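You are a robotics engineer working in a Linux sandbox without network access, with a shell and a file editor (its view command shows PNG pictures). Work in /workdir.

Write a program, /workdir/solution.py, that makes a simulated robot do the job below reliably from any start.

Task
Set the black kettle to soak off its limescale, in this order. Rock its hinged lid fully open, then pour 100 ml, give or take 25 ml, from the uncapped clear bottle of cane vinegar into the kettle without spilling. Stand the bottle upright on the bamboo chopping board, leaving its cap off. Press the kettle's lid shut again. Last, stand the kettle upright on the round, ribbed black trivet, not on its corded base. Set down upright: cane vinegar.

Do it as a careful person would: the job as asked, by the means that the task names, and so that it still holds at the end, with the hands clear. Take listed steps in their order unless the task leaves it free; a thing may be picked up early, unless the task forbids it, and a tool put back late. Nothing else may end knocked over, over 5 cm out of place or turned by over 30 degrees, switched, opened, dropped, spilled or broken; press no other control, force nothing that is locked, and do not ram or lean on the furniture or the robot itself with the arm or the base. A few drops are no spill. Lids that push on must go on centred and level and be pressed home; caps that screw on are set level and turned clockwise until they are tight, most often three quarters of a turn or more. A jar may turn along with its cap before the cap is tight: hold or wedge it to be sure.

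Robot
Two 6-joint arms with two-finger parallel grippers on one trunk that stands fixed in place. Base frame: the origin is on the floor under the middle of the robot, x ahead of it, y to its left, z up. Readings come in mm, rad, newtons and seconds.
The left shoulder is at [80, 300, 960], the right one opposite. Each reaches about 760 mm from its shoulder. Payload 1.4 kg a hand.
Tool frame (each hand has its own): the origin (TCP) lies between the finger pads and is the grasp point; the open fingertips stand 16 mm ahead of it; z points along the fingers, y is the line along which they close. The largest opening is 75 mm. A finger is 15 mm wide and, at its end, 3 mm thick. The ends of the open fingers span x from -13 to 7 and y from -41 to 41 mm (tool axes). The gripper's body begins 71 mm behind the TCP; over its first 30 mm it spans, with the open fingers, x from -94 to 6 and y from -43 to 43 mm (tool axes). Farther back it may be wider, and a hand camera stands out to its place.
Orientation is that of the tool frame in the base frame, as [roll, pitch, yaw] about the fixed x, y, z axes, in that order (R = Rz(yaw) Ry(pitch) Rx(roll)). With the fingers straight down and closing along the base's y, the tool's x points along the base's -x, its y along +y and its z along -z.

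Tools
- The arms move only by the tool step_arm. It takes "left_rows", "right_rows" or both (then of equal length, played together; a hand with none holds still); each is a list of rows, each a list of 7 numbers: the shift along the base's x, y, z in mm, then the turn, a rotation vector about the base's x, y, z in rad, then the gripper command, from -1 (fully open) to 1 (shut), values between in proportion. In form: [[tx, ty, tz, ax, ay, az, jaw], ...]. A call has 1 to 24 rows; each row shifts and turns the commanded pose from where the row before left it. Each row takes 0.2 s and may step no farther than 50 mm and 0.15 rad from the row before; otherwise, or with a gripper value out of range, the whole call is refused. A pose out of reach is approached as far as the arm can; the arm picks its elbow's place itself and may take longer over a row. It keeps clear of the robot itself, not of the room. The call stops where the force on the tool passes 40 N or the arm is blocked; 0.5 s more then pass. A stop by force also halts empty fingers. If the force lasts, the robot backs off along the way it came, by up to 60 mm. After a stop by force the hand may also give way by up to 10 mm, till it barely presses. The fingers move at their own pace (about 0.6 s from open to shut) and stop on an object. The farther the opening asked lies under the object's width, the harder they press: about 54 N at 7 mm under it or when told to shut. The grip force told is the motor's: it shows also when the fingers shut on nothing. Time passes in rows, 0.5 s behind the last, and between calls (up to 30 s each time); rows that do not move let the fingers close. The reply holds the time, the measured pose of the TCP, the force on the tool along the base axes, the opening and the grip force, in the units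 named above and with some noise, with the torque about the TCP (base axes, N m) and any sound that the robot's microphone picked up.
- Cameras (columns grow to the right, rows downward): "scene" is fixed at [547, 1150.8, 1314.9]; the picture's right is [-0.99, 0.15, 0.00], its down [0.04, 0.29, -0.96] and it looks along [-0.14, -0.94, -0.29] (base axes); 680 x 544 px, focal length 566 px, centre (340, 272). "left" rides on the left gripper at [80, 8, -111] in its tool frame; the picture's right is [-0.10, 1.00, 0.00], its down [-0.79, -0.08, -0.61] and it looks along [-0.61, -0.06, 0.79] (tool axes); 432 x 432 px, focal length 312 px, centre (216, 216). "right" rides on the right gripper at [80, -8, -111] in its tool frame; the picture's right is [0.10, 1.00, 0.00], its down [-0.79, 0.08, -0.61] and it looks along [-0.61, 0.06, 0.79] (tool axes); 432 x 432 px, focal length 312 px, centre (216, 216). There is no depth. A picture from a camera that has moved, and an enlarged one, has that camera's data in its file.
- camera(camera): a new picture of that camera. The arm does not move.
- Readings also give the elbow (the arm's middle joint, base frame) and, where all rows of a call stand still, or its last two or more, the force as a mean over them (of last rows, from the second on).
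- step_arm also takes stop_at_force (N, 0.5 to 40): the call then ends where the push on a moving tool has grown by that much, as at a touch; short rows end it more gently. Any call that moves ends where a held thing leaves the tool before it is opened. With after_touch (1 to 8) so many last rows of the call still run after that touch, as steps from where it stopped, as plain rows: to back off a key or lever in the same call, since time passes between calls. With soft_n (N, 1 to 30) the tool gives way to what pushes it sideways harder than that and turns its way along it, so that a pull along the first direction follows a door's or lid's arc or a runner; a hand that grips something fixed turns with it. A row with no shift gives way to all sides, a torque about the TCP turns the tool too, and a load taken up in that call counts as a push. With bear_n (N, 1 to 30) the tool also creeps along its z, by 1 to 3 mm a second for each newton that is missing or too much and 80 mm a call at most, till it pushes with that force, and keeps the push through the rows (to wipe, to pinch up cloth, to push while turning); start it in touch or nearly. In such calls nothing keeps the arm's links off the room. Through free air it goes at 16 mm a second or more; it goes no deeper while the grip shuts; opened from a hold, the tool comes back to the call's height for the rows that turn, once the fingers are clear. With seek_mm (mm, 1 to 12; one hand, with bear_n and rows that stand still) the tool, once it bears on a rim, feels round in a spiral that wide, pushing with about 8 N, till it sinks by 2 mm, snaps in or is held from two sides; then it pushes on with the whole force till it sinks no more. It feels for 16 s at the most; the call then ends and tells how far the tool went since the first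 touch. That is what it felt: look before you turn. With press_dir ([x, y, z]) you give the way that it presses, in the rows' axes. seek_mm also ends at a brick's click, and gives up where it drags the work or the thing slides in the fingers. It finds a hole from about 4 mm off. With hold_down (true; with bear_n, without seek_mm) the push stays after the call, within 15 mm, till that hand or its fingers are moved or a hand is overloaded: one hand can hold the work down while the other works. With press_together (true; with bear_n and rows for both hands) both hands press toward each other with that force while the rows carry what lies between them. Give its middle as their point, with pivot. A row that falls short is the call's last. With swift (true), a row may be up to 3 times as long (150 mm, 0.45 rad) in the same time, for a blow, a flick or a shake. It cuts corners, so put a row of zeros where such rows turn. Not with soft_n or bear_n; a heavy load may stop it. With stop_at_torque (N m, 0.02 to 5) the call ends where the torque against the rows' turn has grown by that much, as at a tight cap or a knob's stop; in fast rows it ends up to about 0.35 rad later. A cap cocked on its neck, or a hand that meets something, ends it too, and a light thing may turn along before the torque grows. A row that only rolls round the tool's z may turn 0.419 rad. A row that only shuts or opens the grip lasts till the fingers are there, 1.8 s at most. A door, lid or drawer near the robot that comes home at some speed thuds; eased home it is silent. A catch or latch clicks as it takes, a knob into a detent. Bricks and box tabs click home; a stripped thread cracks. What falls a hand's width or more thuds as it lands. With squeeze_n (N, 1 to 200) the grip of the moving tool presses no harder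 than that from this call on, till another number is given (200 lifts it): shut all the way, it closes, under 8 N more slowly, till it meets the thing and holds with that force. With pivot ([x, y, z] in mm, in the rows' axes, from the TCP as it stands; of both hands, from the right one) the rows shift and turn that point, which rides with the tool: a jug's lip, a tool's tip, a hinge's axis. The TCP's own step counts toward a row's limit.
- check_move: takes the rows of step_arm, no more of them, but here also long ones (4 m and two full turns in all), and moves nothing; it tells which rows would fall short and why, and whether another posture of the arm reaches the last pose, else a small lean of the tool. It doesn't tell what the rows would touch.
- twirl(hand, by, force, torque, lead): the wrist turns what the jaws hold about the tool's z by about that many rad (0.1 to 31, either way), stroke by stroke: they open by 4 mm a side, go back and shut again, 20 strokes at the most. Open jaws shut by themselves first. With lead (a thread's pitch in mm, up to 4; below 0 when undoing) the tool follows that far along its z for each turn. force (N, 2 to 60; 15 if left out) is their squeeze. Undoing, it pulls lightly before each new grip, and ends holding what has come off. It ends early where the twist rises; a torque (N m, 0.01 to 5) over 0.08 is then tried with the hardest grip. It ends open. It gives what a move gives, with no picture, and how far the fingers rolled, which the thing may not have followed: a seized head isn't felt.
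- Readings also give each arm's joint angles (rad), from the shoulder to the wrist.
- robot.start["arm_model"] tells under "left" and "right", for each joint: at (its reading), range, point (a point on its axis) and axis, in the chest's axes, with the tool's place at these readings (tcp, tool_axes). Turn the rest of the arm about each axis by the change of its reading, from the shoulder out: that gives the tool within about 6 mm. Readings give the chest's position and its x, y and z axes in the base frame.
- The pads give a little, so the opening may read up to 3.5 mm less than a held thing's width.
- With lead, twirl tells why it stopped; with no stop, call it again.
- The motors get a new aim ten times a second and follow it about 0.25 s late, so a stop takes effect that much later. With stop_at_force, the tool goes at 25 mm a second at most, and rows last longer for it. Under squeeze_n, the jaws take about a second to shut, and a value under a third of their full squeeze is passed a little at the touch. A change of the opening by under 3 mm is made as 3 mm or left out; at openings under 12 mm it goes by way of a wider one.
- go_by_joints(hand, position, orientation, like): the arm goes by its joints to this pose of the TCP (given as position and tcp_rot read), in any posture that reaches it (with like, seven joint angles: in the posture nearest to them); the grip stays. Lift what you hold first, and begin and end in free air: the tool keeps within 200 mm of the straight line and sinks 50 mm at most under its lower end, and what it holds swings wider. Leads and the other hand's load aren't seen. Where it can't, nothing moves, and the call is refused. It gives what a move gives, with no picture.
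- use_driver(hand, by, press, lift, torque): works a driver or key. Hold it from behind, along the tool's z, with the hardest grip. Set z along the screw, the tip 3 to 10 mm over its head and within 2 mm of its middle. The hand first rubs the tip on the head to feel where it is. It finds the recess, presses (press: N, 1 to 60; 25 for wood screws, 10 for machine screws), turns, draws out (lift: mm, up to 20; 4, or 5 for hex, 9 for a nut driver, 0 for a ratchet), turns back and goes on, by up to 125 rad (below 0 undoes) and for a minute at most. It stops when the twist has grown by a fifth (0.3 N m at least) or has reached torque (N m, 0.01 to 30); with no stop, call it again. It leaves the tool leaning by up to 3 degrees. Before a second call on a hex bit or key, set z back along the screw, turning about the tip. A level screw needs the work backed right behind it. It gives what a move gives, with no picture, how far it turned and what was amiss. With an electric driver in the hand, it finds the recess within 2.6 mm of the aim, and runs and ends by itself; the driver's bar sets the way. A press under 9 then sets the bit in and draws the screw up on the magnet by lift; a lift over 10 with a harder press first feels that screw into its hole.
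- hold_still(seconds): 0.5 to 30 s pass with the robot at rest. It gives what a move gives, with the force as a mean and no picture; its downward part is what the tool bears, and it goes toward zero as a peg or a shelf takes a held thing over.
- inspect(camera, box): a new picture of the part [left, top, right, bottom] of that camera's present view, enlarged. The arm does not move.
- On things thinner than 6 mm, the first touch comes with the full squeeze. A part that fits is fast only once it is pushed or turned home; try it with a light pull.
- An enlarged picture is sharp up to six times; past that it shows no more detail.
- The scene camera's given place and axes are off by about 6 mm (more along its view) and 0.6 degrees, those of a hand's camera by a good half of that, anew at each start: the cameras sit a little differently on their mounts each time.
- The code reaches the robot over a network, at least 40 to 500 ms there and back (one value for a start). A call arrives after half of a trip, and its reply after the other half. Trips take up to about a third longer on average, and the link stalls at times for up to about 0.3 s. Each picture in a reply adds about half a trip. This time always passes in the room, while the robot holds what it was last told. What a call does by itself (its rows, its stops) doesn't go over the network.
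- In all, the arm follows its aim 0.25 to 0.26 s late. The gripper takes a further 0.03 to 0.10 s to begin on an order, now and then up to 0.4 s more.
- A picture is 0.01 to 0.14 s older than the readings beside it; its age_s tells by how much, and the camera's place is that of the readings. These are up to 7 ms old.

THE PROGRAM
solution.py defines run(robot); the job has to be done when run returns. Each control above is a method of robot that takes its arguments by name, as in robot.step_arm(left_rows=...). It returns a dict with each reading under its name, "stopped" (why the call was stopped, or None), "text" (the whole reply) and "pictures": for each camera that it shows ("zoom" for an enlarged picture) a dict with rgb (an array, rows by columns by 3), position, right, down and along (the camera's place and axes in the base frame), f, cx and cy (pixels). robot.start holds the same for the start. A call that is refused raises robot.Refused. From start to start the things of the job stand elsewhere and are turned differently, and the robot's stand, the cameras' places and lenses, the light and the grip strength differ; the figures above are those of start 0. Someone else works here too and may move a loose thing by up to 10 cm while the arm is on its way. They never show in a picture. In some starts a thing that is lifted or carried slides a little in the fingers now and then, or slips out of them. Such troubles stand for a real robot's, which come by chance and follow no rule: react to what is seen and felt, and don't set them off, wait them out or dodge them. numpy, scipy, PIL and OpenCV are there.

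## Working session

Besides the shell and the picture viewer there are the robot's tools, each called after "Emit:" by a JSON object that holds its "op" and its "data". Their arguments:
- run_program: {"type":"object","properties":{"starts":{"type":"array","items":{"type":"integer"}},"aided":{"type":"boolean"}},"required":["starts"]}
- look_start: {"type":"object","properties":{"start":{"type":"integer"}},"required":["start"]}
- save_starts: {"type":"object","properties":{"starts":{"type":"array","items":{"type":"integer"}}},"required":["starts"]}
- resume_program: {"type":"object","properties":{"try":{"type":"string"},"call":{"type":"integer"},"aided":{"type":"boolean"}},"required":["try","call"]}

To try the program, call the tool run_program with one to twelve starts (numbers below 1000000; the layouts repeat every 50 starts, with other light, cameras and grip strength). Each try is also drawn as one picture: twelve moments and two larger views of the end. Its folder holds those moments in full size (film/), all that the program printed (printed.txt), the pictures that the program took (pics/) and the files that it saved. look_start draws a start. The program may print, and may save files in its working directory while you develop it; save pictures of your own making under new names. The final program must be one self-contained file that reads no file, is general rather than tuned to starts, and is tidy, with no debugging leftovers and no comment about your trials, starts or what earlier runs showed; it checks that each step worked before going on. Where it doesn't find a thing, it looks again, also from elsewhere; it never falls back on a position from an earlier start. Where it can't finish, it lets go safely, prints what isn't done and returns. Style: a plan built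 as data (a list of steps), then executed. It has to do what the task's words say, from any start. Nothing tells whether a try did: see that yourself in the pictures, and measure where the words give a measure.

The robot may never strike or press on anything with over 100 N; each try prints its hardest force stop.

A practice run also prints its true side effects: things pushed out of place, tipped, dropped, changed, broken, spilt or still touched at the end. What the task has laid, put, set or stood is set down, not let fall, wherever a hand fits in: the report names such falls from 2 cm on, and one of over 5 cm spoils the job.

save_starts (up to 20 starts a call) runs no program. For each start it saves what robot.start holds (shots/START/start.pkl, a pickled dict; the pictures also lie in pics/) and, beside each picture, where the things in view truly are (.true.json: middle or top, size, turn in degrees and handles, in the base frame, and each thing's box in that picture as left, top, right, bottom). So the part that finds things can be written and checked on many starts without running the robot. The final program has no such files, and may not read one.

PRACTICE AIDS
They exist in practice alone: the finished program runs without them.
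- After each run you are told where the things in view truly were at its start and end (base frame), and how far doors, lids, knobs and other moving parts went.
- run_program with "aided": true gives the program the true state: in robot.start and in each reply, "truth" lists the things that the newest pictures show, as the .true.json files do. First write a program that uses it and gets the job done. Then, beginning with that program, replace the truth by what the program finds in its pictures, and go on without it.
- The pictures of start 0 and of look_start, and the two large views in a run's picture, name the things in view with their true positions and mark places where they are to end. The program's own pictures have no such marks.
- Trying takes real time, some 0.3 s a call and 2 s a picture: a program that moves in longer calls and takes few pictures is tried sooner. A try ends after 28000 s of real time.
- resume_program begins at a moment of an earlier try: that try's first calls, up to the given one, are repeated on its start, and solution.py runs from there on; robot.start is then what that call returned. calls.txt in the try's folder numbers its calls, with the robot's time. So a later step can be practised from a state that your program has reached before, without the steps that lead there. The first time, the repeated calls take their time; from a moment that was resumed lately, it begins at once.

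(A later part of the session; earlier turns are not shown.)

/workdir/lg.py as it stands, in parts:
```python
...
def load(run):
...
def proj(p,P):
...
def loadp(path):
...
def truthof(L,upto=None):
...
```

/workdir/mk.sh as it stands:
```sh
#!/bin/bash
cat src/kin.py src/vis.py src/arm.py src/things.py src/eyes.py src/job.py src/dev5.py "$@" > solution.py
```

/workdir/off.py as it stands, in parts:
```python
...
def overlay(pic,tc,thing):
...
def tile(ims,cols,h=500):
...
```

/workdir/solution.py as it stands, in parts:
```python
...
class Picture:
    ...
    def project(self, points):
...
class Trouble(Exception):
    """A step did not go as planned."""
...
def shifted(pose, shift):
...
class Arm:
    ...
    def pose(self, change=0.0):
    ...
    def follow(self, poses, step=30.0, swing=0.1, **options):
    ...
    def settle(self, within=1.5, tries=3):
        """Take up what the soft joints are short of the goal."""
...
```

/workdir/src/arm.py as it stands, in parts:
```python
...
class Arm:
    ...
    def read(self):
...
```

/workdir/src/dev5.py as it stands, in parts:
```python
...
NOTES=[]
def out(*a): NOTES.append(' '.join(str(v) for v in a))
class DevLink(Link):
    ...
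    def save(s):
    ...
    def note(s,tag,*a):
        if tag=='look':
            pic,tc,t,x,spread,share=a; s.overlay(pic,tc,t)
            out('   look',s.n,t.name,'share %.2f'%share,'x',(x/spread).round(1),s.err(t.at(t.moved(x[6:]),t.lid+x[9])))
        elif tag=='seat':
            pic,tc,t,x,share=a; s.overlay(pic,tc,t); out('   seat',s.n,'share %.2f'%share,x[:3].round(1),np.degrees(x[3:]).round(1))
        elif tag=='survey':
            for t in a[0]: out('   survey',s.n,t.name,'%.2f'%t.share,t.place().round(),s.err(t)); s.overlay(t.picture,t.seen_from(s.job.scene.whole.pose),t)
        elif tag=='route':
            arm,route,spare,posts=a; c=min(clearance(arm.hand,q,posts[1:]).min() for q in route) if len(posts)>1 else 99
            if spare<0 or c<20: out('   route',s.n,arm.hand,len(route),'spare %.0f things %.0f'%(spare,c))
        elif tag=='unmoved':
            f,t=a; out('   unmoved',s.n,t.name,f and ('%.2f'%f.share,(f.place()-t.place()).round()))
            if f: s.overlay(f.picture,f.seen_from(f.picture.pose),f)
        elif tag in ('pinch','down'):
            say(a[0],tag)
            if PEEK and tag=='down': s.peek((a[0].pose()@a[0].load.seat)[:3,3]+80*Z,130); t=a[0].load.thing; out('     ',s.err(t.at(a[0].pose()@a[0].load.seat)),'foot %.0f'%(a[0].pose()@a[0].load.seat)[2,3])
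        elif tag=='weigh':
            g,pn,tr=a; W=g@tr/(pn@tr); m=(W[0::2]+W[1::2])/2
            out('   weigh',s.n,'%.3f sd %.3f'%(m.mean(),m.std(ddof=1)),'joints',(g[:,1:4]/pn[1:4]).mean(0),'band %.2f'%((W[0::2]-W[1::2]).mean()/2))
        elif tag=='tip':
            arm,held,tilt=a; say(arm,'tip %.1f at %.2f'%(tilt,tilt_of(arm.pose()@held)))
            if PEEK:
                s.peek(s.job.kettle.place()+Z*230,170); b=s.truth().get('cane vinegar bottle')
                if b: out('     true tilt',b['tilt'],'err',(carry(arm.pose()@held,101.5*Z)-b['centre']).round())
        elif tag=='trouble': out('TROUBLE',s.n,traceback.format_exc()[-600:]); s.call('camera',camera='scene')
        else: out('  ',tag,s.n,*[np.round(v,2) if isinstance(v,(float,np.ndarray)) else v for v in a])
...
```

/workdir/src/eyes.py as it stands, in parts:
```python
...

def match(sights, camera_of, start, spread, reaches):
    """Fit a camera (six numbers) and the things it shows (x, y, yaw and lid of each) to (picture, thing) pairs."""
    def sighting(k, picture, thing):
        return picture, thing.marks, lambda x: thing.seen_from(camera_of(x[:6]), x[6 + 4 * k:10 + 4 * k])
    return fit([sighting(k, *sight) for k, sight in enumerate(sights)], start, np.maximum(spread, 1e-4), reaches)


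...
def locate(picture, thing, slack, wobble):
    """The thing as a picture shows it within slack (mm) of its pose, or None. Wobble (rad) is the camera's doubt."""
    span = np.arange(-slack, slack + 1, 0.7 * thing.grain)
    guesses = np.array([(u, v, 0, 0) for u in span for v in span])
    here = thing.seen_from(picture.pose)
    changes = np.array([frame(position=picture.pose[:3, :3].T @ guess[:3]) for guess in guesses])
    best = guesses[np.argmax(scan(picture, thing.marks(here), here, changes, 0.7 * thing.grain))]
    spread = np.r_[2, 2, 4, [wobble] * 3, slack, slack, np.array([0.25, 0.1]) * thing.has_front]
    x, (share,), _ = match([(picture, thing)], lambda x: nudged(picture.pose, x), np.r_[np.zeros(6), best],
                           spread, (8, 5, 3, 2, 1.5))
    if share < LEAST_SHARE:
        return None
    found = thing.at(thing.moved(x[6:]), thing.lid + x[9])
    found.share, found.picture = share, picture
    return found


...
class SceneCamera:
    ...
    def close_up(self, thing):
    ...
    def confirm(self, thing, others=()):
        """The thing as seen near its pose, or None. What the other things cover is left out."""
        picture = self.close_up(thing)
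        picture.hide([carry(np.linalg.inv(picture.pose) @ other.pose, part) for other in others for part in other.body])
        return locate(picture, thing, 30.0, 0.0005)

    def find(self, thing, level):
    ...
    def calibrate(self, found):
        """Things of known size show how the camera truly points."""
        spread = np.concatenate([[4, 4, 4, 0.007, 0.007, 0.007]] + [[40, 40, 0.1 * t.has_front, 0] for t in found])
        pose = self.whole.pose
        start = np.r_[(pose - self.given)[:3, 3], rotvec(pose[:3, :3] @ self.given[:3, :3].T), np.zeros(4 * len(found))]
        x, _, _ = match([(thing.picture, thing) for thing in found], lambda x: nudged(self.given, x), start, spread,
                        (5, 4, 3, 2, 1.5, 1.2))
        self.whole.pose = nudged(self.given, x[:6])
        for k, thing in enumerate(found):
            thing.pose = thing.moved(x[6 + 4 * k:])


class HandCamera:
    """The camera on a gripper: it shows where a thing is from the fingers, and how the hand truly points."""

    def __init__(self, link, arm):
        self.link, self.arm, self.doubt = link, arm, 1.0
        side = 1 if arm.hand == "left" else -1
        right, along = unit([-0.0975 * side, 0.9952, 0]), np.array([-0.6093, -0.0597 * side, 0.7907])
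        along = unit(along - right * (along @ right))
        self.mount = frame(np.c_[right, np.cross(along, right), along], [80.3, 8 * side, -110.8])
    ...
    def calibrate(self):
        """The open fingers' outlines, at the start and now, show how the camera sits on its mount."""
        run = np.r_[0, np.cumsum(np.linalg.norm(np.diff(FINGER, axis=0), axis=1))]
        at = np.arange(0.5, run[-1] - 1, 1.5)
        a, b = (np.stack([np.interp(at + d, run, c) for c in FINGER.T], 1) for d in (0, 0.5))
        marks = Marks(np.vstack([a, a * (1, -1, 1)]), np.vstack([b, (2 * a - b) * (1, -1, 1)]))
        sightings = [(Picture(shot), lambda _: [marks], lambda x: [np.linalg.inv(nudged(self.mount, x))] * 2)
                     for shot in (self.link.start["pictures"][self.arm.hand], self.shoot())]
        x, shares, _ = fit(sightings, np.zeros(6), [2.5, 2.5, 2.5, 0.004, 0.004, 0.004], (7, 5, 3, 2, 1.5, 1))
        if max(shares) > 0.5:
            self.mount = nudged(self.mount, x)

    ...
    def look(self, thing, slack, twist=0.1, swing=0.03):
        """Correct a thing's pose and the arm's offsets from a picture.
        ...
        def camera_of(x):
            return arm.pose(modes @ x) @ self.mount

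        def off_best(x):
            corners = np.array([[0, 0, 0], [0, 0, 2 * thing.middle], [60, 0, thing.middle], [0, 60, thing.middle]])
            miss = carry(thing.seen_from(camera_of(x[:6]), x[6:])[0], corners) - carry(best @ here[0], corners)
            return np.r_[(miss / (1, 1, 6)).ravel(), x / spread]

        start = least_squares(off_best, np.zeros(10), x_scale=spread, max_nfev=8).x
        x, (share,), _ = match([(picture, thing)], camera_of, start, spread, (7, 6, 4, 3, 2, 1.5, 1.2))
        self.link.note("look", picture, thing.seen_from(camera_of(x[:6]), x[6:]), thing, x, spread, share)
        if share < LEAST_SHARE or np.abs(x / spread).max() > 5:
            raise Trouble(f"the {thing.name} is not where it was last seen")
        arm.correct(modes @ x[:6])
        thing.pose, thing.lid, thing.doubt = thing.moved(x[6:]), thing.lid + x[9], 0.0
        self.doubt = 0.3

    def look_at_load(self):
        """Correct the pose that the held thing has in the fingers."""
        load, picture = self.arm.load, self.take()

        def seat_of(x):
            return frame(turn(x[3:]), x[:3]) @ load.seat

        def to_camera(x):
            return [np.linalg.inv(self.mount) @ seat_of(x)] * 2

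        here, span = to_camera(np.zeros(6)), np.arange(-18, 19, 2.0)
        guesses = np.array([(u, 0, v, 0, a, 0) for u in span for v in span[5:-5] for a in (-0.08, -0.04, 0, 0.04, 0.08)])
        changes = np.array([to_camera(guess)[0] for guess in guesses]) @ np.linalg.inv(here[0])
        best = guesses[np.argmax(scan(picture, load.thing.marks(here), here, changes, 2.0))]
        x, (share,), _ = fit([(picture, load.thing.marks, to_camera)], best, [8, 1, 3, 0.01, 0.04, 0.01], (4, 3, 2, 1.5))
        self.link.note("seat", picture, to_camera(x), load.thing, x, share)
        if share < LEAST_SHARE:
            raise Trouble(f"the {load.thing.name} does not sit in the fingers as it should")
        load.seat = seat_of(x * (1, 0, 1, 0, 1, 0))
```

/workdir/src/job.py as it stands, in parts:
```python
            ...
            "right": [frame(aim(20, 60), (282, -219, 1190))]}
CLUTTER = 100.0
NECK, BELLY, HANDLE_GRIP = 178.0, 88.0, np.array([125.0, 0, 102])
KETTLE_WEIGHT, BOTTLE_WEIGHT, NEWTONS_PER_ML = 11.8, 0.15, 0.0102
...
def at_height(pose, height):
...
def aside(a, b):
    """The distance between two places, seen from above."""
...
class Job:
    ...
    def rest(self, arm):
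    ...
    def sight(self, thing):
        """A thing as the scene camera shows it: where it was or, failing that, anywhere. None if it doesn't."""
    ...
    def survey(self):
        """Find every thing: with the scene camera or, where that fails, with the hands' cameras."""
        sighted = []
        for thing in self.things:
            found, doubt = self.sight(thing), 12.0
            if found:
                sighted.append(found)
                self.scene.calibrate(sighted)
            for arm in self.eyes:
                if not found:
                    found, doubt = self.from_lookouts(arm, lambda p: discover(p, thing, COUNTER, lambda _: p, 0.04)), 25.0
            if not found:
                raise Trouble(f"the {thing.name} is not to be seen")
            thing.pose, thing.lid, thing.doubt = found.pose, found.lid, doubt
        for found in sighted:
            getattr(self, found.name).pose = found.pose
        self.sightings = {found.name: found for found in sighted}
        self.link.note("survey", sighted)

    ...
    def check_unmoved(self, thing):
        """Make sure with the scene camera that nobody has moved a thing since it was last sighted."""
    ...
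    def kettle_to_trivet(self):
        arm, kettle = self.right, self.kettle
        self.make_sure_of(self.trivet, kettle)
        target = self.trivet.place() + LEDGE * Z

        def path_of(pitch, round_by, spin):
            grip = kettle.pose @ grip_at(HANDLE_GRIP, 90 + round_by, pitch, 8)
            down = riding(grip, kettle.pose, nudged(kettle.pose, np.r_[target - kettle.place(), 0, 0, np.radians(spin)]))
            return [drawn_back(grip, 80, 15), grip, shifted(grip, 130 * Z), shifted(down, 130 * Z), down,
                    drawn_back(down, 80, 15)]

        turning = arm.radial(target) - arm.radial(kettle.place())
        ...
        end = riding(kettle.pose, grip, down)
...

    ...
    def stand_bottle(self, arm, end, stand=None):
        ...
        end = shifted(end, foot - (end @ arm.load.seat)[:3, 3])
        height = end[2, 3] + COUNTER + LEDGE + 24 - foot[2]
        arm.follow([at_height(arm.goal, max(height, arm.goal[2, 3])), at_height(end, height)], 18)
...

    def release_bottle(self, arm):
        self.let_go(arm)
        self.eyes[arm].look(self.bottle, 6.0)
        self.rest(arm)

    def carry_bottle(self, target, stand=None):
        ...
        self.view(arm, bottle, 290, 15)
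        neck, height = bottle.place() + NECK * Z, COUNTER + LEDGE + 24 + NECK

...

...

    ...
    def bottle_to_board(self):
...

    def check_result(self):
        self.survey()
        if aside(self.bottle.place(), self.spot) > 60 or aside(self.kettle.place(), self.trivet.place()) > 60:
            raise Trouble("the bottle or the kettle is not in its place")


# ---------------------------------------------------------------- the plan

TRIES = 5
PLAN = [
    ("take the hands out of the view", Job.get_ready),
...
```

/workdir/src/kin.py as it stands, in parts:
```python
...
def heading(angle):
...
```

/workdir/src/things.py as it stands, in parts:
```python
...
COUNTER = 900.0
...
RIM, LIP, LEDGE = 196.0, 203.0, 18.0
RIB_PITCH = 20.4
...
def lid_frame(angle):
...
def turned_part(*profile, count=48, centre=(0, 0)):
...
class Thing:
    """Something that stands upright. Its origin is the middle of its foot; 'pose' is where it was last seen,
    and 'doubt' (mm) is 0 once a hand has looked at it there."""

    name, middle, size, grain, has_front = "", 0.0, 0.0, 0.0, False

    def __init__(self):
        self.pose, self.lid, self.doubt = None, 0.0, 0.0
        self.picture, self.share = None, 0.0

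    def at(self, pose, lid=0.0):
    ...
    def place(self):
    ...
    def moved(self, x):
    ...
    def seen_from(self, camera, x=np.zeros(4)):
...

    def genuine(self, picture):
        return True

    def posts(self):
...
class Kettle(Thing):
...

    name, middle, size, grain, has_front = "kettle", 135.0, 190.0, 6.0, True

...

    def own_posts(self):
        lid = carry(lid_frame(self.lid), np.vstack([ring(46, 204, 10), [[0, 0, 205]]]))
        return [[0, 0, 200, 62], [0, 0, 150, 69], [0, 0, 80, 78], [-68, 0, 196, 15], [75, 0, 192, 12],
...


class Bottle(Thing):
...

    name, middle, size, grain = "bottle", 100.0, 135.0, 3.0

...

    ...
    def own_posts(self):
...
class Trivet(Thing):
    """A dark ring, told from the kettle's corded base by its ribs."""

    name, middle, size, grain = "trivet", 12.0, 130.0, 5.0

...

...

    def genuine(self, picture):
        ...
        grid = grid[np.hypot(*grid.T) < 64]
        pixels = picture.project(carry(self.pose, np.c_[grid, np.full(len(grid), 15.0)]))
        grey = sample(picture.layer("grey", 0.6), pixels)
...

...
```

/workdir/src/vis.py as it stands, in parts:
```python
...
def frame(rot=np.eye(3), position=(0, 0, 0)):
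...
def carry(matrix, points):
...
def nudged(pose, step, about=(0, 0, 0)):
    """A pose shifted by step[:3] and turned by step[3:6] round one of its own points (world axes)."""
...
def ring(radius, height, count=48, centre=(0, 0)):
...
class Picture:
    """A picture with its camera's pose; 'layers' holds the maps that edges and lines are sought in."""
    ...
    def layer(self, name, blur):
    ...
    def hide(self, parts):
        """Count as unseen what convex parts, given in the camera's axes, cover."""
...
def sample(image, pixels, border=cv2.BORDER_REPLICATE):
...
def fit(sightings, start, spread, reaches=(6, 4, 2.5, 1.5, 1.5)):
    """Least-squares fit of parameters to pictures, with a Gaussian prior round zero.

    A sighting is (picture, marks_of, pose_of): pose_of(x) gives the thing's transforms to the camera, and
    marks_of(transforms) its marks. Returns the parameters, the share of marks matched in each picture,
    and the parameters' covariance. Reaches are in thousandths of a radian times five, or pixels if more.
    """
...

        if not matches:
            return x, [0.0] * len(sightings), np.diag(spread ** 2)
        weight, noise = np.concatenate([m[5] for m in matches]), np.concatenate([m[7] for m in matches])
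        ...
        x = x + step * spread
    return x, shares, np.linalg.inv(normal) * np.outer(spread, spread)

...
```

View /workdir/v/a.png

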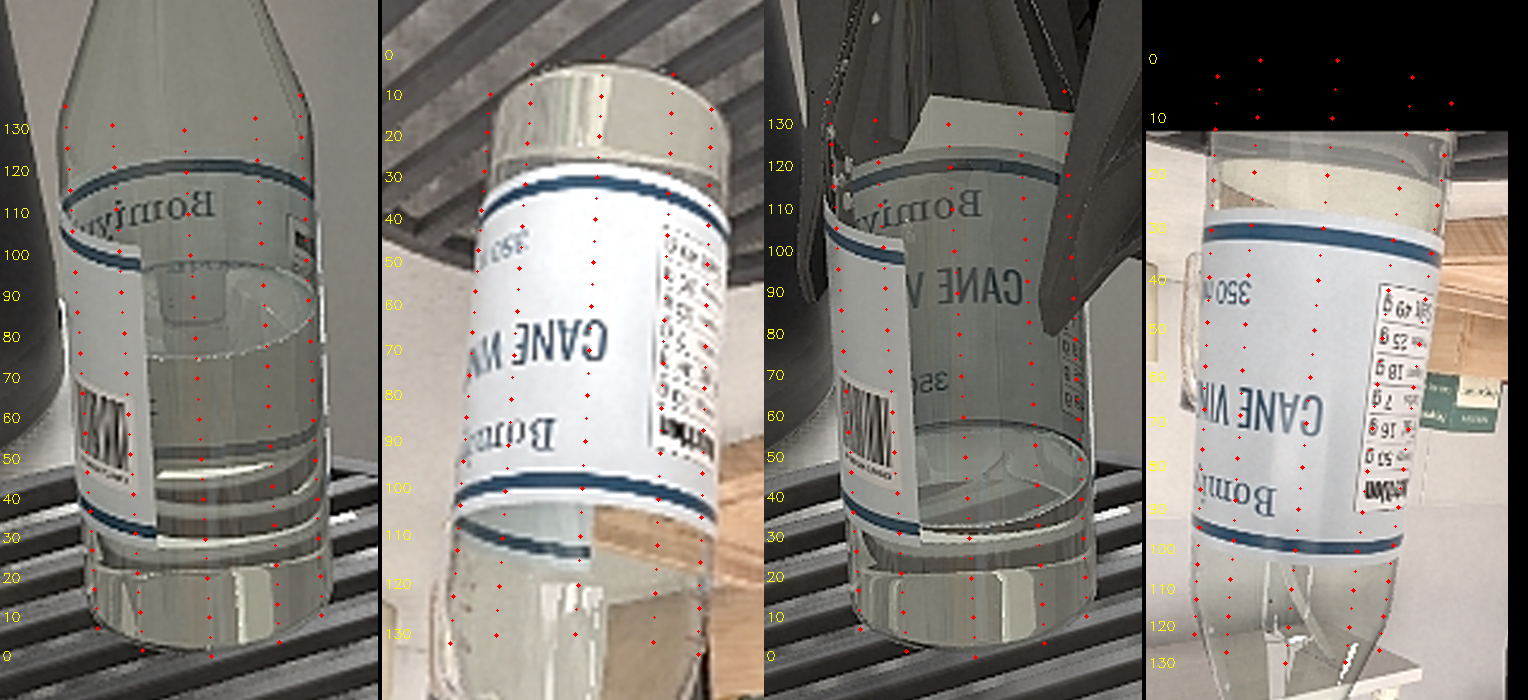

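View /workdir/v/b.png

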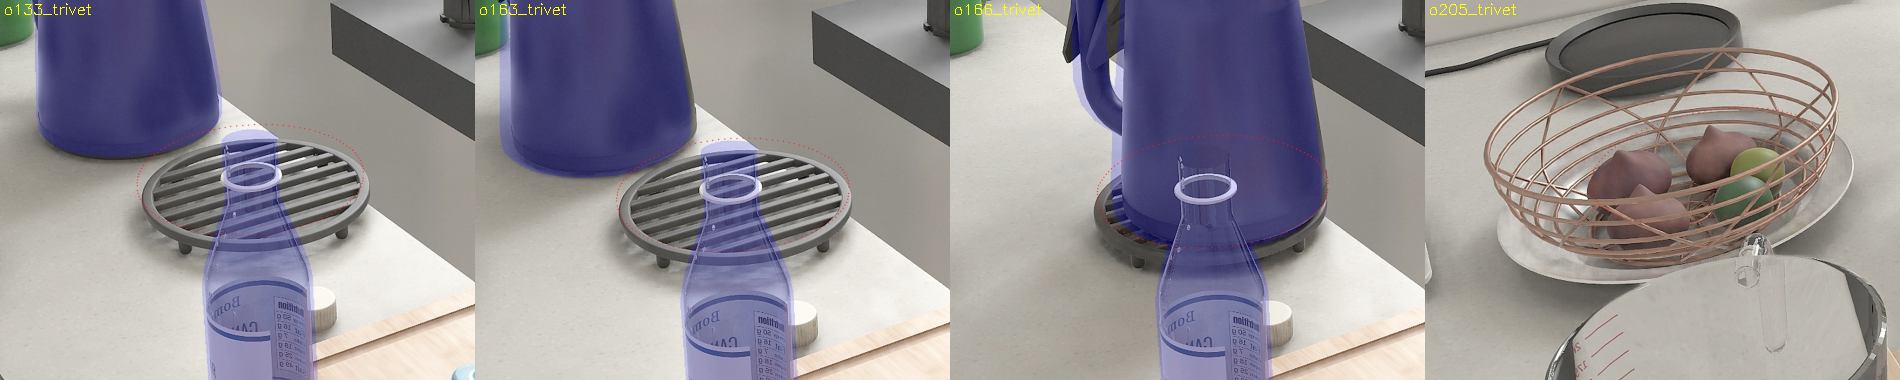

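```bash
cd /workdir; cat > c2.py <<'E'
exec(open('off.py').read())
import os
S=[]
for d in sorted(glob.glob('runs/0*/log.pkl')):
    run=d.split('/')[1]
    try: L=loadp(run)
    except Exception as e: continue
    for i,(n,kw,r,c) in enumerate(L):
        if n=='inspect' and kw['camera']=='scene':
            T=truthof(L,i+1)
            if 'trivet' not in T: continue
            p=r['pictures']['zoom']; c=np.array(T['trivet']['centre']); u=proj(p,c); h,w=p['rgb'].shape[:2]
            if abs(u[0]/w-.5)<.15 and abs(u[1]/h-.5)<.2 and 0.5<180*p['f']/np.linalg.norm(c-p['position'])/w<0.9: S.append((run,i,p,T))
print(len(S),sorted({s[0] for s in S}))
pickle.dump(S,open('triv.pkl','wb'))
E
python3 c2.py
```

```text
20 ['005_start1', '005_start10', '005_start2', '005_start3', '005_start8', '005_start9', '021_start12', '021_start13', '021_start14', '021_start16', '021_start19', '021_start4', '021_start7', '021_start8', '025_start14']
```

```bash
cd /workdir; cat > c3.py <<'E'
exec(open('off.py').read())
S=pickle.load(open('triv.pkl','rb')); ims=[]
for run,i,p,T in S:
    pic=Picture(p); t=Trivet(); c=np.array(T['trivet']['centre'])-9*Z; t.pose=frame(position=c)
    res=[]
    for dy in (-10,0,10):
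        f=locate(pic,t.at(frame(position=c+(0,dy,0))),30.,0.0005); res.append(f)
    print(run,i,[f and (round(f.share,2),(f.place()-c)[:2].round().tolist()) for f in res])
    f=res[1] or t
    ims.append(overlay(pic,f.seen_from(pic.pose),f)[150:-150])
save('a.png',tile(ims,5,250))
E
python3 c3.py
```

```text
005_start1 8 [(np.float64(0.65), [-10.0, -1.0]), (np.float64(0.61), [-9.0, 4.0]), (np.float64(0.62), [-10.0, 4.0])]
005_start10 8 [(np.float64(0.67), [-1.0, -8.0]), (np.float64(0.67), [-2.0, -9.0]), (np.float64(0.67), [-2.0, -9.0])]
005_start2 8 [(np.float64(0.73), [-7.0, -1.0]), (np.float64(0.73), [-7.0, -1.0]), (np.float64(0.73), [-7.0, -0.0])]
005_start3 8 [(np.float64(0.73), [-6.0, 3.0]), None, None]
005_start8 8 [(np.float64(0.92), [0.0, 9.0]), (np.float64(0.92), [0.0, 9.0]), (np.float64(0.92), [0.0, 9.0])]
005_start9 8 [(np.float64(0.91), [-12.0, -0.0]), (np.float64(0.91), [-12.0, -0.0]), (np.float64(0.91), [-12.0, -0.0])]
021_start12 11 [(np.float64(0.7), [9.0, -6.0]), (np.float64(0.7), [9.0, -6.0]), (np.float64(0.7), [9.0, -6.0])]
021_start13 11 [(np.float64(0.9), [-0.0, 11.0]), (np.float64(0.9), [-0.0, 12.0]), (np.float64(0.9), [-0.0, 12.0])]
021_start14 11 [(np.float64(0.8), [-1.0, 5.0]), (np.float64(0.79), [-1.0, 5.0]), (np.float64(0.8), [-1.0, 5.0])]
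021_start16 11 [(np.float64(0.93), [9.0, 2.0]), (np.float64(0.93), [9.0, 2.0]), (np.float64(0.93), [9.0, 2.0])]
021_start19 11 [(np.float64(0.95), [-12.0, 6.0]), (np.float64(0.95), [-12.0, 6.0]), (np.float64(0.95), [-12.0, 6.0])]
021_start4 11 [(np.float64(0.97), [0.0, -3.0]), (np.float64(0.96), [0.0, -3.0]), (np.float64(0.97), [0.0, -3.0])]
021_start7 11 [(np.float64(0.66), [-1.0, -3.0]), (np.float64(0.66), [-1.0, -3.0]), (np.float64(0.66), [-1.0, -3.0])]
021_start8 11 [(np.float64(0.93), [0.0, 8.0]), (np.float64(0.92), [0.0, 9.0]), (np.float64(0.93), [0.0, 9.0])]
025_start14 13 [(np.float64(0.8), [-1.0, 5.0]), (np.float64(0.8), [-1.0, 5.0]), (np.float64(0.81), [-1.0, 5.0])]
025_start14 103 [(np.float64(0.8), [-2.0, 2.0]), (np.float64(0.8), [-2.0, 2.0]), (np.float64(0.8), [-2.0, 2.0])]
025_start14 155 [(np.float64(0.78), [-2.0, 2.0]), (np.float64(0.78), [-2.0, 2.0]), (np.float64(0.78), [-2.0, 2.0])]
025_start14 201 [(np.float64(0.81), [-2.0, 1.0]), (np.float64(0.81), [-2.0, 1.0]), (np.float64(0.81), [-2.0, 2.0])]
025_start14 248 [(np.float64(0.79), [-2.0, 2.0]), (np.float64(0.79), [-2.0, 2.0]), (np.float64(0.79), [-2.0, 2.0])]
025_start14 295 [(np.float64(0.77), [-2.0, 2.0]), (np.float64(0.77), [-2.0, 2.0]), (np.float64(0.77), [-2.0, 2.0])]
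```

View /workdir/v/a.png

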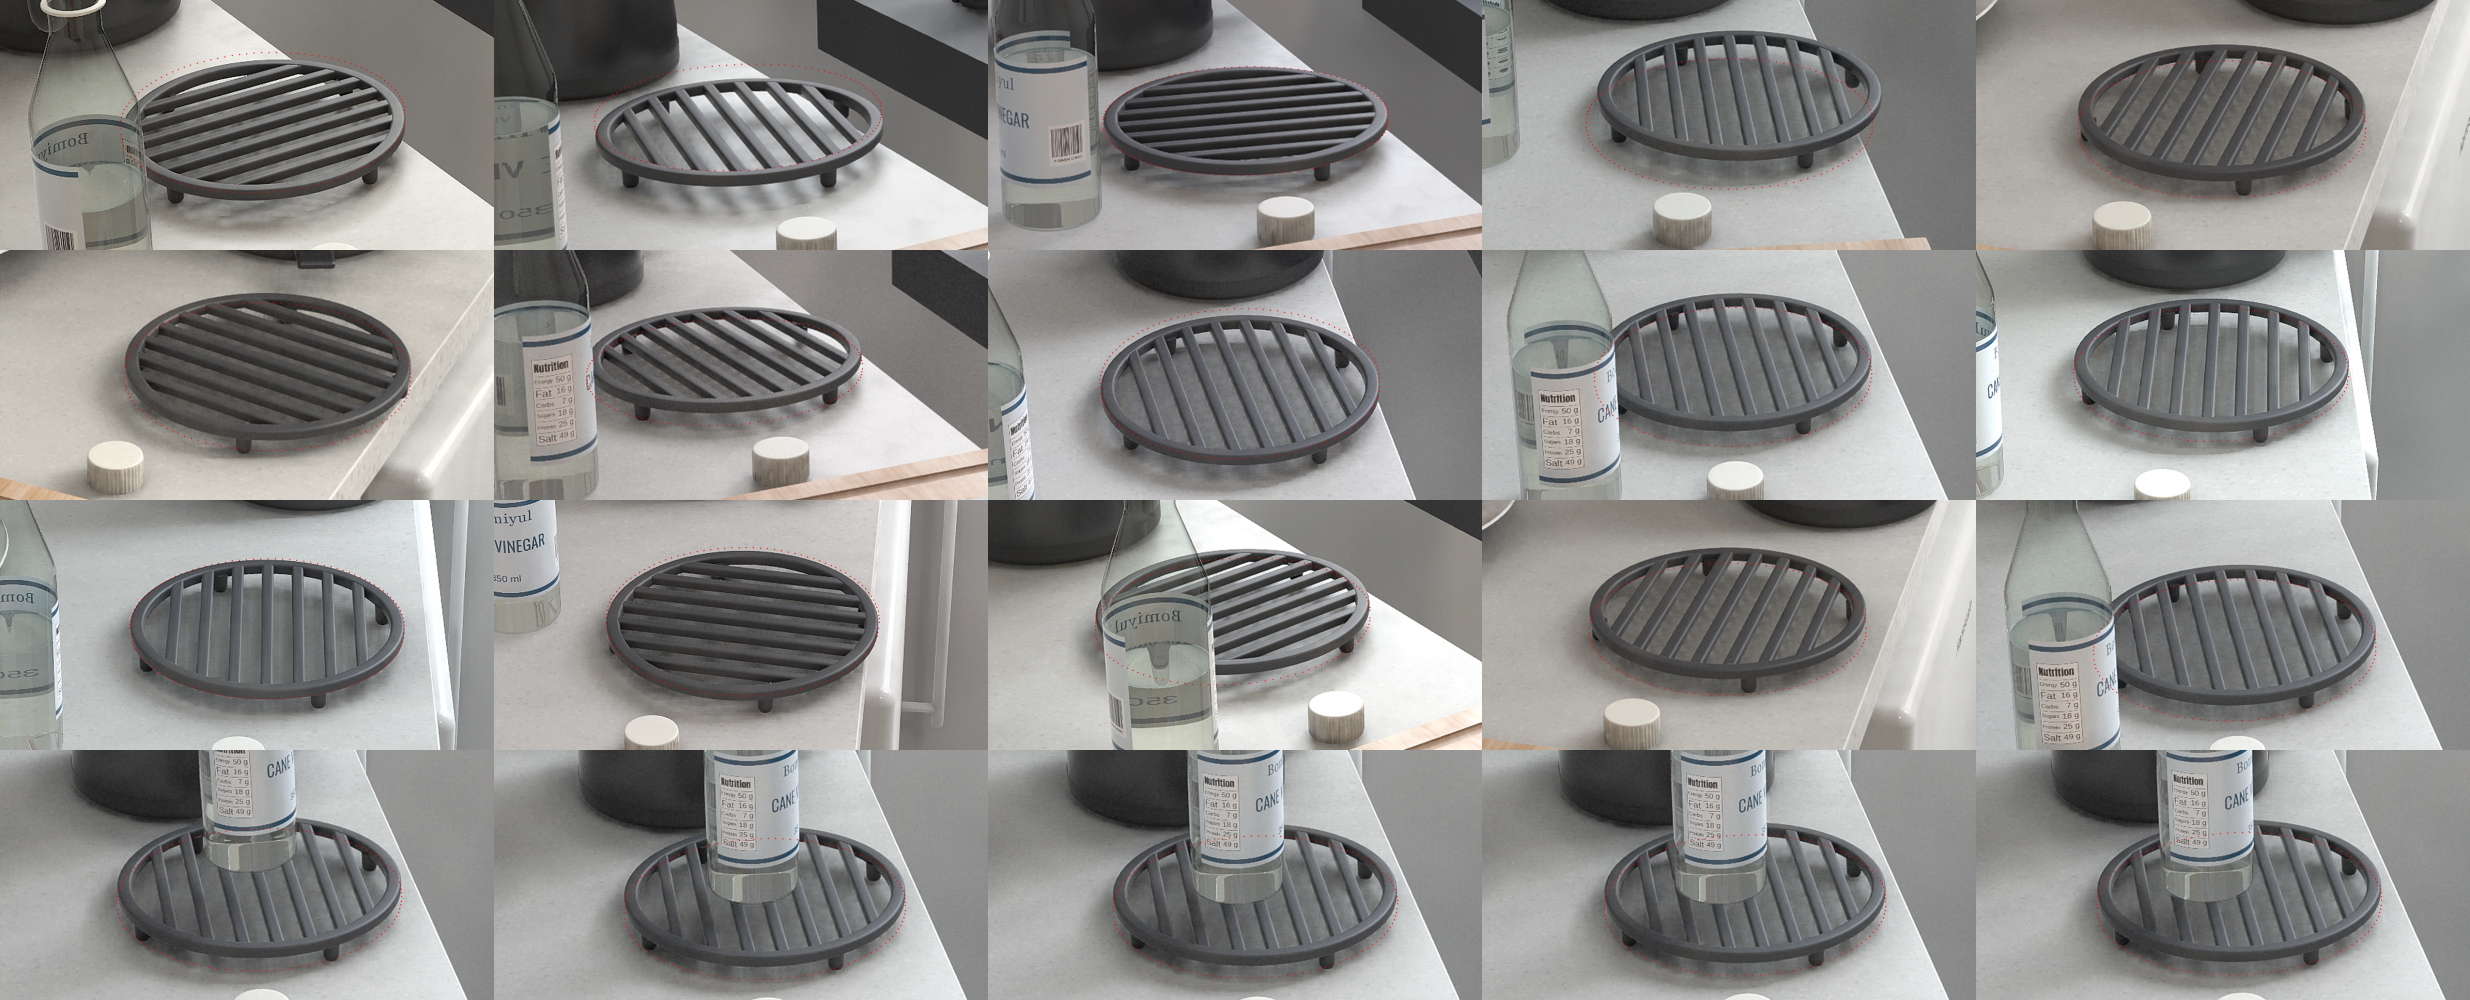

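```bash
cd /workdir; python3 - <<'E'
p='src/eyes.py'; s=open(p).read()
s=s.replace('''    found.share, found.picture = share, picture
''','''    found.share, found.picture, found.view = share, picture, found.seen_from(nudged(picture.pose, x[:6]))[0]
''')
s=s.replace('''        picture = self.close_up(thing)
        picture.hide(''','''        picture = self.close_up(thing)
        if thing.view is not None:
            picture.pose = thing.pose @ np.linalg.inv(thing.view)
        picture.hide(''')
a=s.index('        spread = np.concatenate([[4, 4, 4, 0.007'); b=s.index('class HandCamera')
s=s[:a]+'''        spread = np.concatenate([[4, 4, 4, 0.007, 0.007, 0.007]] + [[40, 40, 0.1]] * len(found))

        def misses(x):
            camera = np.linalg.inv(nudged(self.given, x[:6]))
            views = [(thing, camera @ thing.moved(x[6 + 3 * k:])) for k, thing in enumerate(found)]
            off = [self.whole.pixels(carry(view, thing.corners())) - self.whole.pixels(carry(thing.view, thing.corners()))
                   for thing, view in views]
            return np.r_[np.ravel(off) / 0.3, x / spread]

        x = least_squares(misses, 0 * spread, x_scale=spread).x
        self.whole.pose = nudged(self.given, x[:6])
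        for k, thing in enumerate(found):
            thing.pose = thing.moved(x[6 + 3 * k:])


'''+s[b:]
s=s.replace('''            corners = np.array([[0, 0, 0], [0, 0, 2 * thing.middle], [60, 0, thing.middle], [0, 60, thing.middle]])
''','''            corners = thing.corners()
''')
s=s.replace("return np.r_[(miss / (1, 1, 6)).ravel(), x / spread]","return np.r_[(miss / (1.4, 1.4, 8)).ravel(), x / spread]")
s=s.replace('''def match(sights, camera_of, start, spread, reaches):
    """Fit a camera (six numbers) and the things it shows (x, y, yaw and lid of each) to (picture, thing) pairs."""
    def sighting(k, picture, thing):
        return picture, thing.marks, lambda x: thing.seen_from(camera_of(x[:6]), x[6 + 4 * k:10 + 4 * k])
    return fit([sighting(k, *sight) for k, sight in enumerate(sights)], start, np.maximum(spread, 1e-4), reaches)
''','''def match(picture, thing, camera_of, start, spread, reaches):
    """Fit a camera (six numbers) and a thing (x, y, yaw, lid) to a picture; also gives the share of marks matched."""
    sighting = picture, thing.marks, lambda x: thing.seen_from(camera_of(x[:6]), x[6:])
    x, (share,) = fit([sighting], start, np.maximum(spread, 1e-4), reaches)
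    return x, share
''')
s=s.replace('''    x, (share,), _ = match([(picture, thing)], lambda x: nudged(picture.pose, x), np.r_[np.zeros(6), best],
                           spread, (8, 5, 3, 2, 1.5))''','''    x, share = match(picture, thing, lambda x: nudged(picture.pose, x), np.r_[np.zeros(6), best], spread,
                     (8, 5, 3, 2, 1.5))''')
s=s.replace("x, (share,), _ = match([(picture, thing)], camera_of,","x, share = match(picture, thing, camera_of,")
s=s.replace("x, shares, _ = fit(","x, shares = fit(").replace("x, (share,), _ = fit(","x, (share,) = fit(")
open(p,'w').write(s)

p='src/vis.py'; s=open(p).read()
s=s.replace('''Returns the parameters, the share of marks matched in each picture,
    and the parameters' covariance. Reaches are in thousandths of a radian times five, or pixels if more.''','''Returns the parameters and the share of marks matched in each picture.
    In each round the marks are sought within the next of the reaches (mm).''')
s=s.replace("return x, [0.0] * len(sightings), np.diag(spread ** 2)","return x, [0.0] * len(sightings)")
s=s.replace("return x, shares, np.linalg.inv(normal) * np.outer(spread, spread)","return x, shares")
open(p,'w').write(s)

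p='src/things.py'; s=open(p).read()
s=s.replace('''    and 'doubt' (mm) is 0 once a hand has looked at it there."""''','''    and 'doubt' (mm) is 0 once a hand has looked at it there. A sighting has its pose in the camera's axes, 'view'."""''')
s=s.replace("self.picture, self.share = None, 0.0","self.view, self.share = None, 0.0")
s=s.replace('''    def genuine(self, picture):
        return True
''','''    def corners(self):
        return turned_part((self.radius, 0), (self.radius, 1.8 * self.middle), count=4)

    def genuine(self, picture):
        return True
''')
s=s.replace('name, middle, size, grain, has_front = "", 0.0, 0.0, 0.0, False','name, radius, middle, size, grain, has_front = "", 0.0, 0.0, 0.0, 0.0, False')
s=s.replace('name, middle, size, grain, has_front = "kettle", 135.0','name, radius, middle, size, grain, has_front = "kettle", 70.0, 135.0')
s=s.replace('name, middle, size, grain = "bottle", 100.0','name, radius, middle, size, grain = "bottle", 25.0, 100.0')
s=s.replace('name, middle, size, grain = "trivet", 12.0','name, radius, middle, size, grain = "trivet", 90.0, 12.0')
open(p,'w').write(s)
E
cat > c3.py <<'E'
exec(open('off.py').read())
S=pickle.load(open('triv.pkl','rb')); ims=[]
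L=loadp('026_start1')
for i in range(171,206):
    if L[i][0]=='inspect': S.append(('x',i,L[i][2]['pictures']['zoom'],None))
def stats(f,pic):
    grid = np.mgrid[-64:65:2, -64:65:2].reshape(2, -1).T.astype(float); grid = grid[np.hypot(*grid.T) < 64]
    pixels = pic.pixels(carry(f.view, np.c_[grid, np.full(len(grid), 15.0)]))
    grey = sample(pic.layer("grey", 0.6), pixels)
    across = np.array([heading(a)[:2] for a in np.arange(0, np.pi, 0.04)])
    waves = np.exp(2j * np.pi * (across @ grid.T) / RIB_PITCH)
    g=pic.rgb.mean(2).astype(np.float32)
    hoop=sample(g,pic.pixels(carry(f.view,ring(86,16)))); outer=sample(g,pic.pixels(carry(f.view,ring(112,0))))
    return 2 * np.abs((waves - waves.mean(1, keepdims=True)) @ grey).max() / len(grid), np.percentile(hoop,60)/np.percentile(outer,75)
for run,i,p,T in S:
    pic=Picture(p); t=Trivet()
    if T: c=np.array(T['trivet']['centre'])-9*Z; guesses=[frame(position=c+(0,dy,0)) for dy in (-15,)]
    else:
        d=p['along']+p['right']*(p['rgb'].shape[1]/2-p['cx'])/p['f']+p['down']*(p['rgb'].shape[0]/2-p['cy'])/p['f']; c=p['position']+d*(912-p['position'][2])/d[2]; c[2]=900; guesses=[frame(position=c)]
    for g in guesses:
        f=locate(pic,t.at(g),30.,0.0005)
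        if f: print(run,i,round(f.share,2),f.place().round(),np.round(stats(f,pic),2))
E
python3 c3.py
```

```text
005_start1 8 0.65 [493.  24. 900.] [0.58 0.57]
005_start10 8 0.7 [455.  10. 900.] [0.4  0.46]
005_start2 8 0.73 [459.  85. 900.] [0.65 0.53]
005_start3 8 0.73 [440.  92. 900.] [0.1  0.53]
005_start8 8 0.92 [580. -51. 900.] [0.14 0.31]
005_start9 8 0.91 [500.  -5. 900.] [0.27 0.3 ]
021_start12 11 0.7 [484. -28. 900.] [0.47 0.62]
021_start13 11 0.9 [416.  92. 900.] [0.18 0.45]
021_start14 11 0.8 [529.  -5. 900.] [0.12 0.5 ]
021_start16 11 0.93 [430.  31. 900.] [0.1 0.4]
021_start19 11 0.95 [572. -65. 900.] [0.14 0.36]
021_start4 11 0.97 [560. -49. 900.] [0.31 0.36]
021_start7 11 0.66 [528.  30. 900.] [0.4 0.8]
021_start8 11 0.93 [580. -52. 900.] [0.14 0.31]
025_start14 13 0.8 [529.  -5. 900.] [0.11 0.49]
025_start14 103 0.8 [528.  -8. 900.] [0.1  0.54]
025_start14 155 0.78 [528.  -8. 900.] [0.07 0.5 ]
025_start14 201 0.81 [528.  -9. 900.] [0.07 0.47]
025_start14 248 0.79 [528.  -8. 900.] [0.09 0.5 ]
025_start14 295 0.77 [528.  -8. 900.] [0.1  0.51]
x 175 0.63 [ 789. -370.  900.] [0.05 0.35]
x 181 0.63 [ 789. -370.  900.] [0.05 0.35]
x 185 0.49 [ 825. -111.  900.] [0.05 0.64]
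x 187 0.63 [ 789. -370.  900.] [0.05 0.35]
```

```bash
cd /workdir; python3 - <<'E'
s=open('c3.py').read()
a=s.index("    waves ="); b=s.index("for run,i,p,T in S")
s=s[:a]+'''    grey=grey-grey.mean()
    A=np.array([2*np.abs(np.exp(2j*np.pi*k*(across@grid.T)/RIB_PITCH)@grey)/len(grid) for k in (1,2,3,4)])
    E=np.sqrt((A**2).sum(0)); j=E.argmax()
    return (*A[:,j],E[j],E[j]/np.median(E),E[j]/grey.std())
'''+s[b:]
s=s.replace("np.arange(0, np.pi, 0.04)","np.arange(0, np.pi, 0.02)")
s=s.replace("for i in range(171,206)","for i in range(171,232)")
open('c3.py','w').write(s)
E
python3 c3.py
```

```text
005_start1 8 0.65 [493.  24. 900.] [ 0.58  0.03  0.15  0.02  0.6  39.13  1.32]
005_start10 8 0.7 [455.  10. 900.] [ 0.4   0.19  0.13  0.02  0.46 34.79  1.28]
005_start2 8 0.73 [459.  85. 900.] [ 0.65  0.23  0.05  0.05  0.69 48.95  1.39]
005_start3 8 0.73 [440.  92. 900.] [ 0.1   0.14  0.03  0.06  0.19 19.33  0.94]
005_start8 8 0.92 [580. -51. 900.] [ 0.14  0.09  0.07  0.03  0.18 20.17  1.06]
005_start9 8 0.91 [500.  -5. 900.] [ 0.27  0.08  0.05  0.03  0.29 29.49  1.31]
021_start12 11 0.7 [484. -28. 900.] [ 0.47  0.12  0.05  0.07  0.49 45.17  1.27]
021_start13 11 0.9 [416.  92. 900.] [ 0.18  0.13  0.04  0.07  0.24 22.21  1.21]
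021_start14 11 0.8 [529.  -5. 900.] [ 0.12  0.13  0.02  0.06  0.19 23.38  1.08]
021_start16 11 0.93 [430.  31. 900.] [ 0.1   0.11  0.04  0.05  0.17 16.98  0.94]
021_start19 11 0.95 [572. -65. 900.] [ 0.14  0.09  0.03  0.05  0.17 18.61  1.02]
021_start4 11 0.97 [560. -49. 900.] [ 0.32  0.08  0.07  0.04  0.34 35.18  1.3 ]
021_start7 11 0.66 [528.  30. 900.] [ 0.4   0.06  0.12  0.03  0.42 16.93  1.05]
021_start8 11 0.93 [580. -52. 900.] [ 0.14  0.1   0.06  0.03  0.18 17.42  1.06]
025_start14 13 0.8 [529.  -5. 900.] [ 0.11  0.13  0.02  0.06  0.19 24.8   1.07]
025_start14 103 0.8 [528.  -8. 900.] [ 0.1   0.1   0.01  0.04  0.15 16.39  0.9 ]
025_start14 155 0.78 [528.  -8. 900.] [0.07 0.08 0.01 0.04 0.11 7.84 0.62]
025_start14 201 0.81 [528.  -9. 900.] [0.07 0.07 0.01 0.04 0.11 7.68 0.62]
025_start14 248 0.79 [528.  -8. 900.] [0.09 0.08 0.02 0.04 0.13 8.83 0.72]
025_start14 295 0.77 [528.  -8. 900.] [0.1  0.08 0.02 0.04 0.13 9.32 0.74]
x 175 0.63 [ 789. -370.  900.] [0.05 0.01 0.   0.   0.05 7.37 0.35]
x 181 0.63 [ 789. -370.  900.] [0.05 0.01 0.   0.   0.05 7.52 0.35]
x 185 0.49 [ 825. -111.  900.] [0.04 0.02 0.01 0.   0.05 2.75 0.22]
x 187 0.63 [ 789. -370.  900.] [0.05 0.01 0.   0.   0.05 7.29 0.35]
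x 210 0.54 [ 825. -113.  900.] [0.04 0.02 0.   0.01 0.05 2.63 0.22]
x 214 0.53 [ 825. -112.  900.] [0.04 0.02 0.   0.   0.05 2.66 0.21]
x 217 0.53 [ 825. -112.  900.] [0.05 0.01 0.   0.   0.05 2.62 0.21]
x 221 0.5 [ 825. -113.  900.] [0.05 0.01 0.   0.   0.05 2.6  0.21]
x 224 0.5 [ 825. -111.  900.] [0.04 0.02 0.01 0.   0.05 2.64 0.22]
x 228 0.5 [ 825. -112.  900.] [0.05 0.02 0.01 0.   0.05 2.62 0.22]
x 231 0.56 [ 824. -113.  900.] [0.05 0.01 0.   0.   0.05 2.59 0.22]
```

```bash
cd /workdir; python3 - <<'E'
p='src/things.py'; s=open(p).read()
a=s.index("        pixels = picture.project(carry(self.pose, np.c_[grid"); b=s.index("    def own_posts(self):\n        return [[0, 0, LEDGE")
s=s[:a]+'''        grey = sample(picture.layer("grey", 0.6), picture.pixels(carry(self.view, np.c_[grid, np.full(len(grid), 15.0)])))
        phases = np.array([heading(a)[:2] for a in np.arange(0, np.pi, 0.02)]) @ grid.T * 2 * np.pi / RIB_PITCH
        waves = [np.exp(1j * k * phases) @ (grey - grey.mean()) / len(grid) for k in (1, 2, 3, 4)]
        return np.linalg.norm(waves, axis=0).max() > 0.25 * grey.std()

'''+s[b:]
open(p,'w').write(s)

p='src/job.py'; s=open(p).read()
a=s.index("        height = end[2, 3] + COUNTER + LEDGE + 24 - foot[2]"); b=s.index("    def release_bottle")
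s=s[:a]+'''        height = end[2, 3] + COUNTER + LEDGE + CARRY - foot[2]
        arm.follow([at_height(arm.goal, max(height, arm.goal[2, 3])), at_height(end, height)], 18)
        arm.settle(5.0, 2)
        if stand:
            self.check_unmoved(stand)
        arm.follow([shifted(end, 10 * Z)], 6)
        for rise in range(6, -50, -4):
            before = arm.pose()[2, 3]
            arm.follow([shifted(end, rise * Z)], 2)
            self.link.note("sink", rise, before - arm.pose()[2, 3], (arm.pose() @ arm.load.seat)[2, 3] - foot[2])
            if before - arm.pose()[2, 3] < 1.5:
                break
        self.link.note("down", arm)
        if (arm.pose() @ arm.load.seat)[2, 3] > foot[2] + 15:
            raise Trouble("something is under the bottle")

'''+s[b:]
s=s.replace("COUNTER + LEDGE + 24 + NECK","COUNTER + LEDGE + CARRY + NECK")
s=s.replace("CLUTTER = 100.0\n","CLUTTER, CARRY = 100.0, 30.0\n")
s=s.replace("self.eyes[arm].look(self.bottle, 6.0)","self.eyes[arm].look(self.bottle, 10.0)")
s=s.replace('''        for thing in self.things:
            found, doubt = self.sight(thing), 12.0
''','''        for thing in self.things:
            if thing is self.trivet and self.kettle.place()[2] > COUNTER:
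                continue
            found, doubt = self.sight(thing), 12.0
''')
s=s.replace('''        target = self.trivet.place() + LEDGE * Z

        def path_of(pitch, round_by, spin):''','''        target = self.trivet.place() + LEDGE * Z
        if aside(kettle.place(), target) < 25:
            return

        def path_of(pitch, round_by, spin):''')
a=s.index("    def check_result"); b=s.index("# ---------------------------------------------------------------- the plan")
s=s[:a]+'''    def check_result(self):
        self.rest(self.right)
        self.survey()
        if aside(self.bottle.place(), self.spot) > 60:
            self.bottle_to_board()
        if aside(self.kettle.place(), self.trivet.place()) > 60:
            self.kettle_to_trivet()


'''+s[b:]
open(p,'w').write(s)

p='src/eyes.py'; s=open(p).read()
s=s.replace("found.share, found.picture, found.view = share, picture, found.seen_from","found.share, found.picture, found.view = share, picture, found.seen_from")
open(p,'w').write(s)
p='src/dev5.py'; s=open(p).read()
s=s.replace("s.overlay(t.picture,t.seen_from(s.job.scene.whole.pose),t)","s.overlay(t.picture,(t.view,t.view@lid_frame(t.lid)),t)")
s=s.replace("s.overlay(f.picture,f.seen_from(f.picture.pose),f)","s.overlay(f.picture,(f.view,f.view@lid_frame(f.lid)),f)")
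s=s.replace("        elif tag=='trouble':","        elif tag=='sink':\n            if not NOTES[-1].startswith('   sink'): out('   sink',s.n)\n            NOTES[-1]+=' %d:%.1f(%.0f)'%a\n        elif tag=='trouble':")
s=s.replace("out('TROUBLE',s.n,traceback.format_exc()[-600:])","out('TROUBLE',s.n,[f.name for f in traceback.extract_tb(__import__('sys').exc_info()[2])][1:],__import__('sys').exc_info()[1])")
open(p,'w').write(s)
E
./mk.sh; python3 -c "import ast;ast.parse(open('solution.py').read())"
```

```text
(no output)
```

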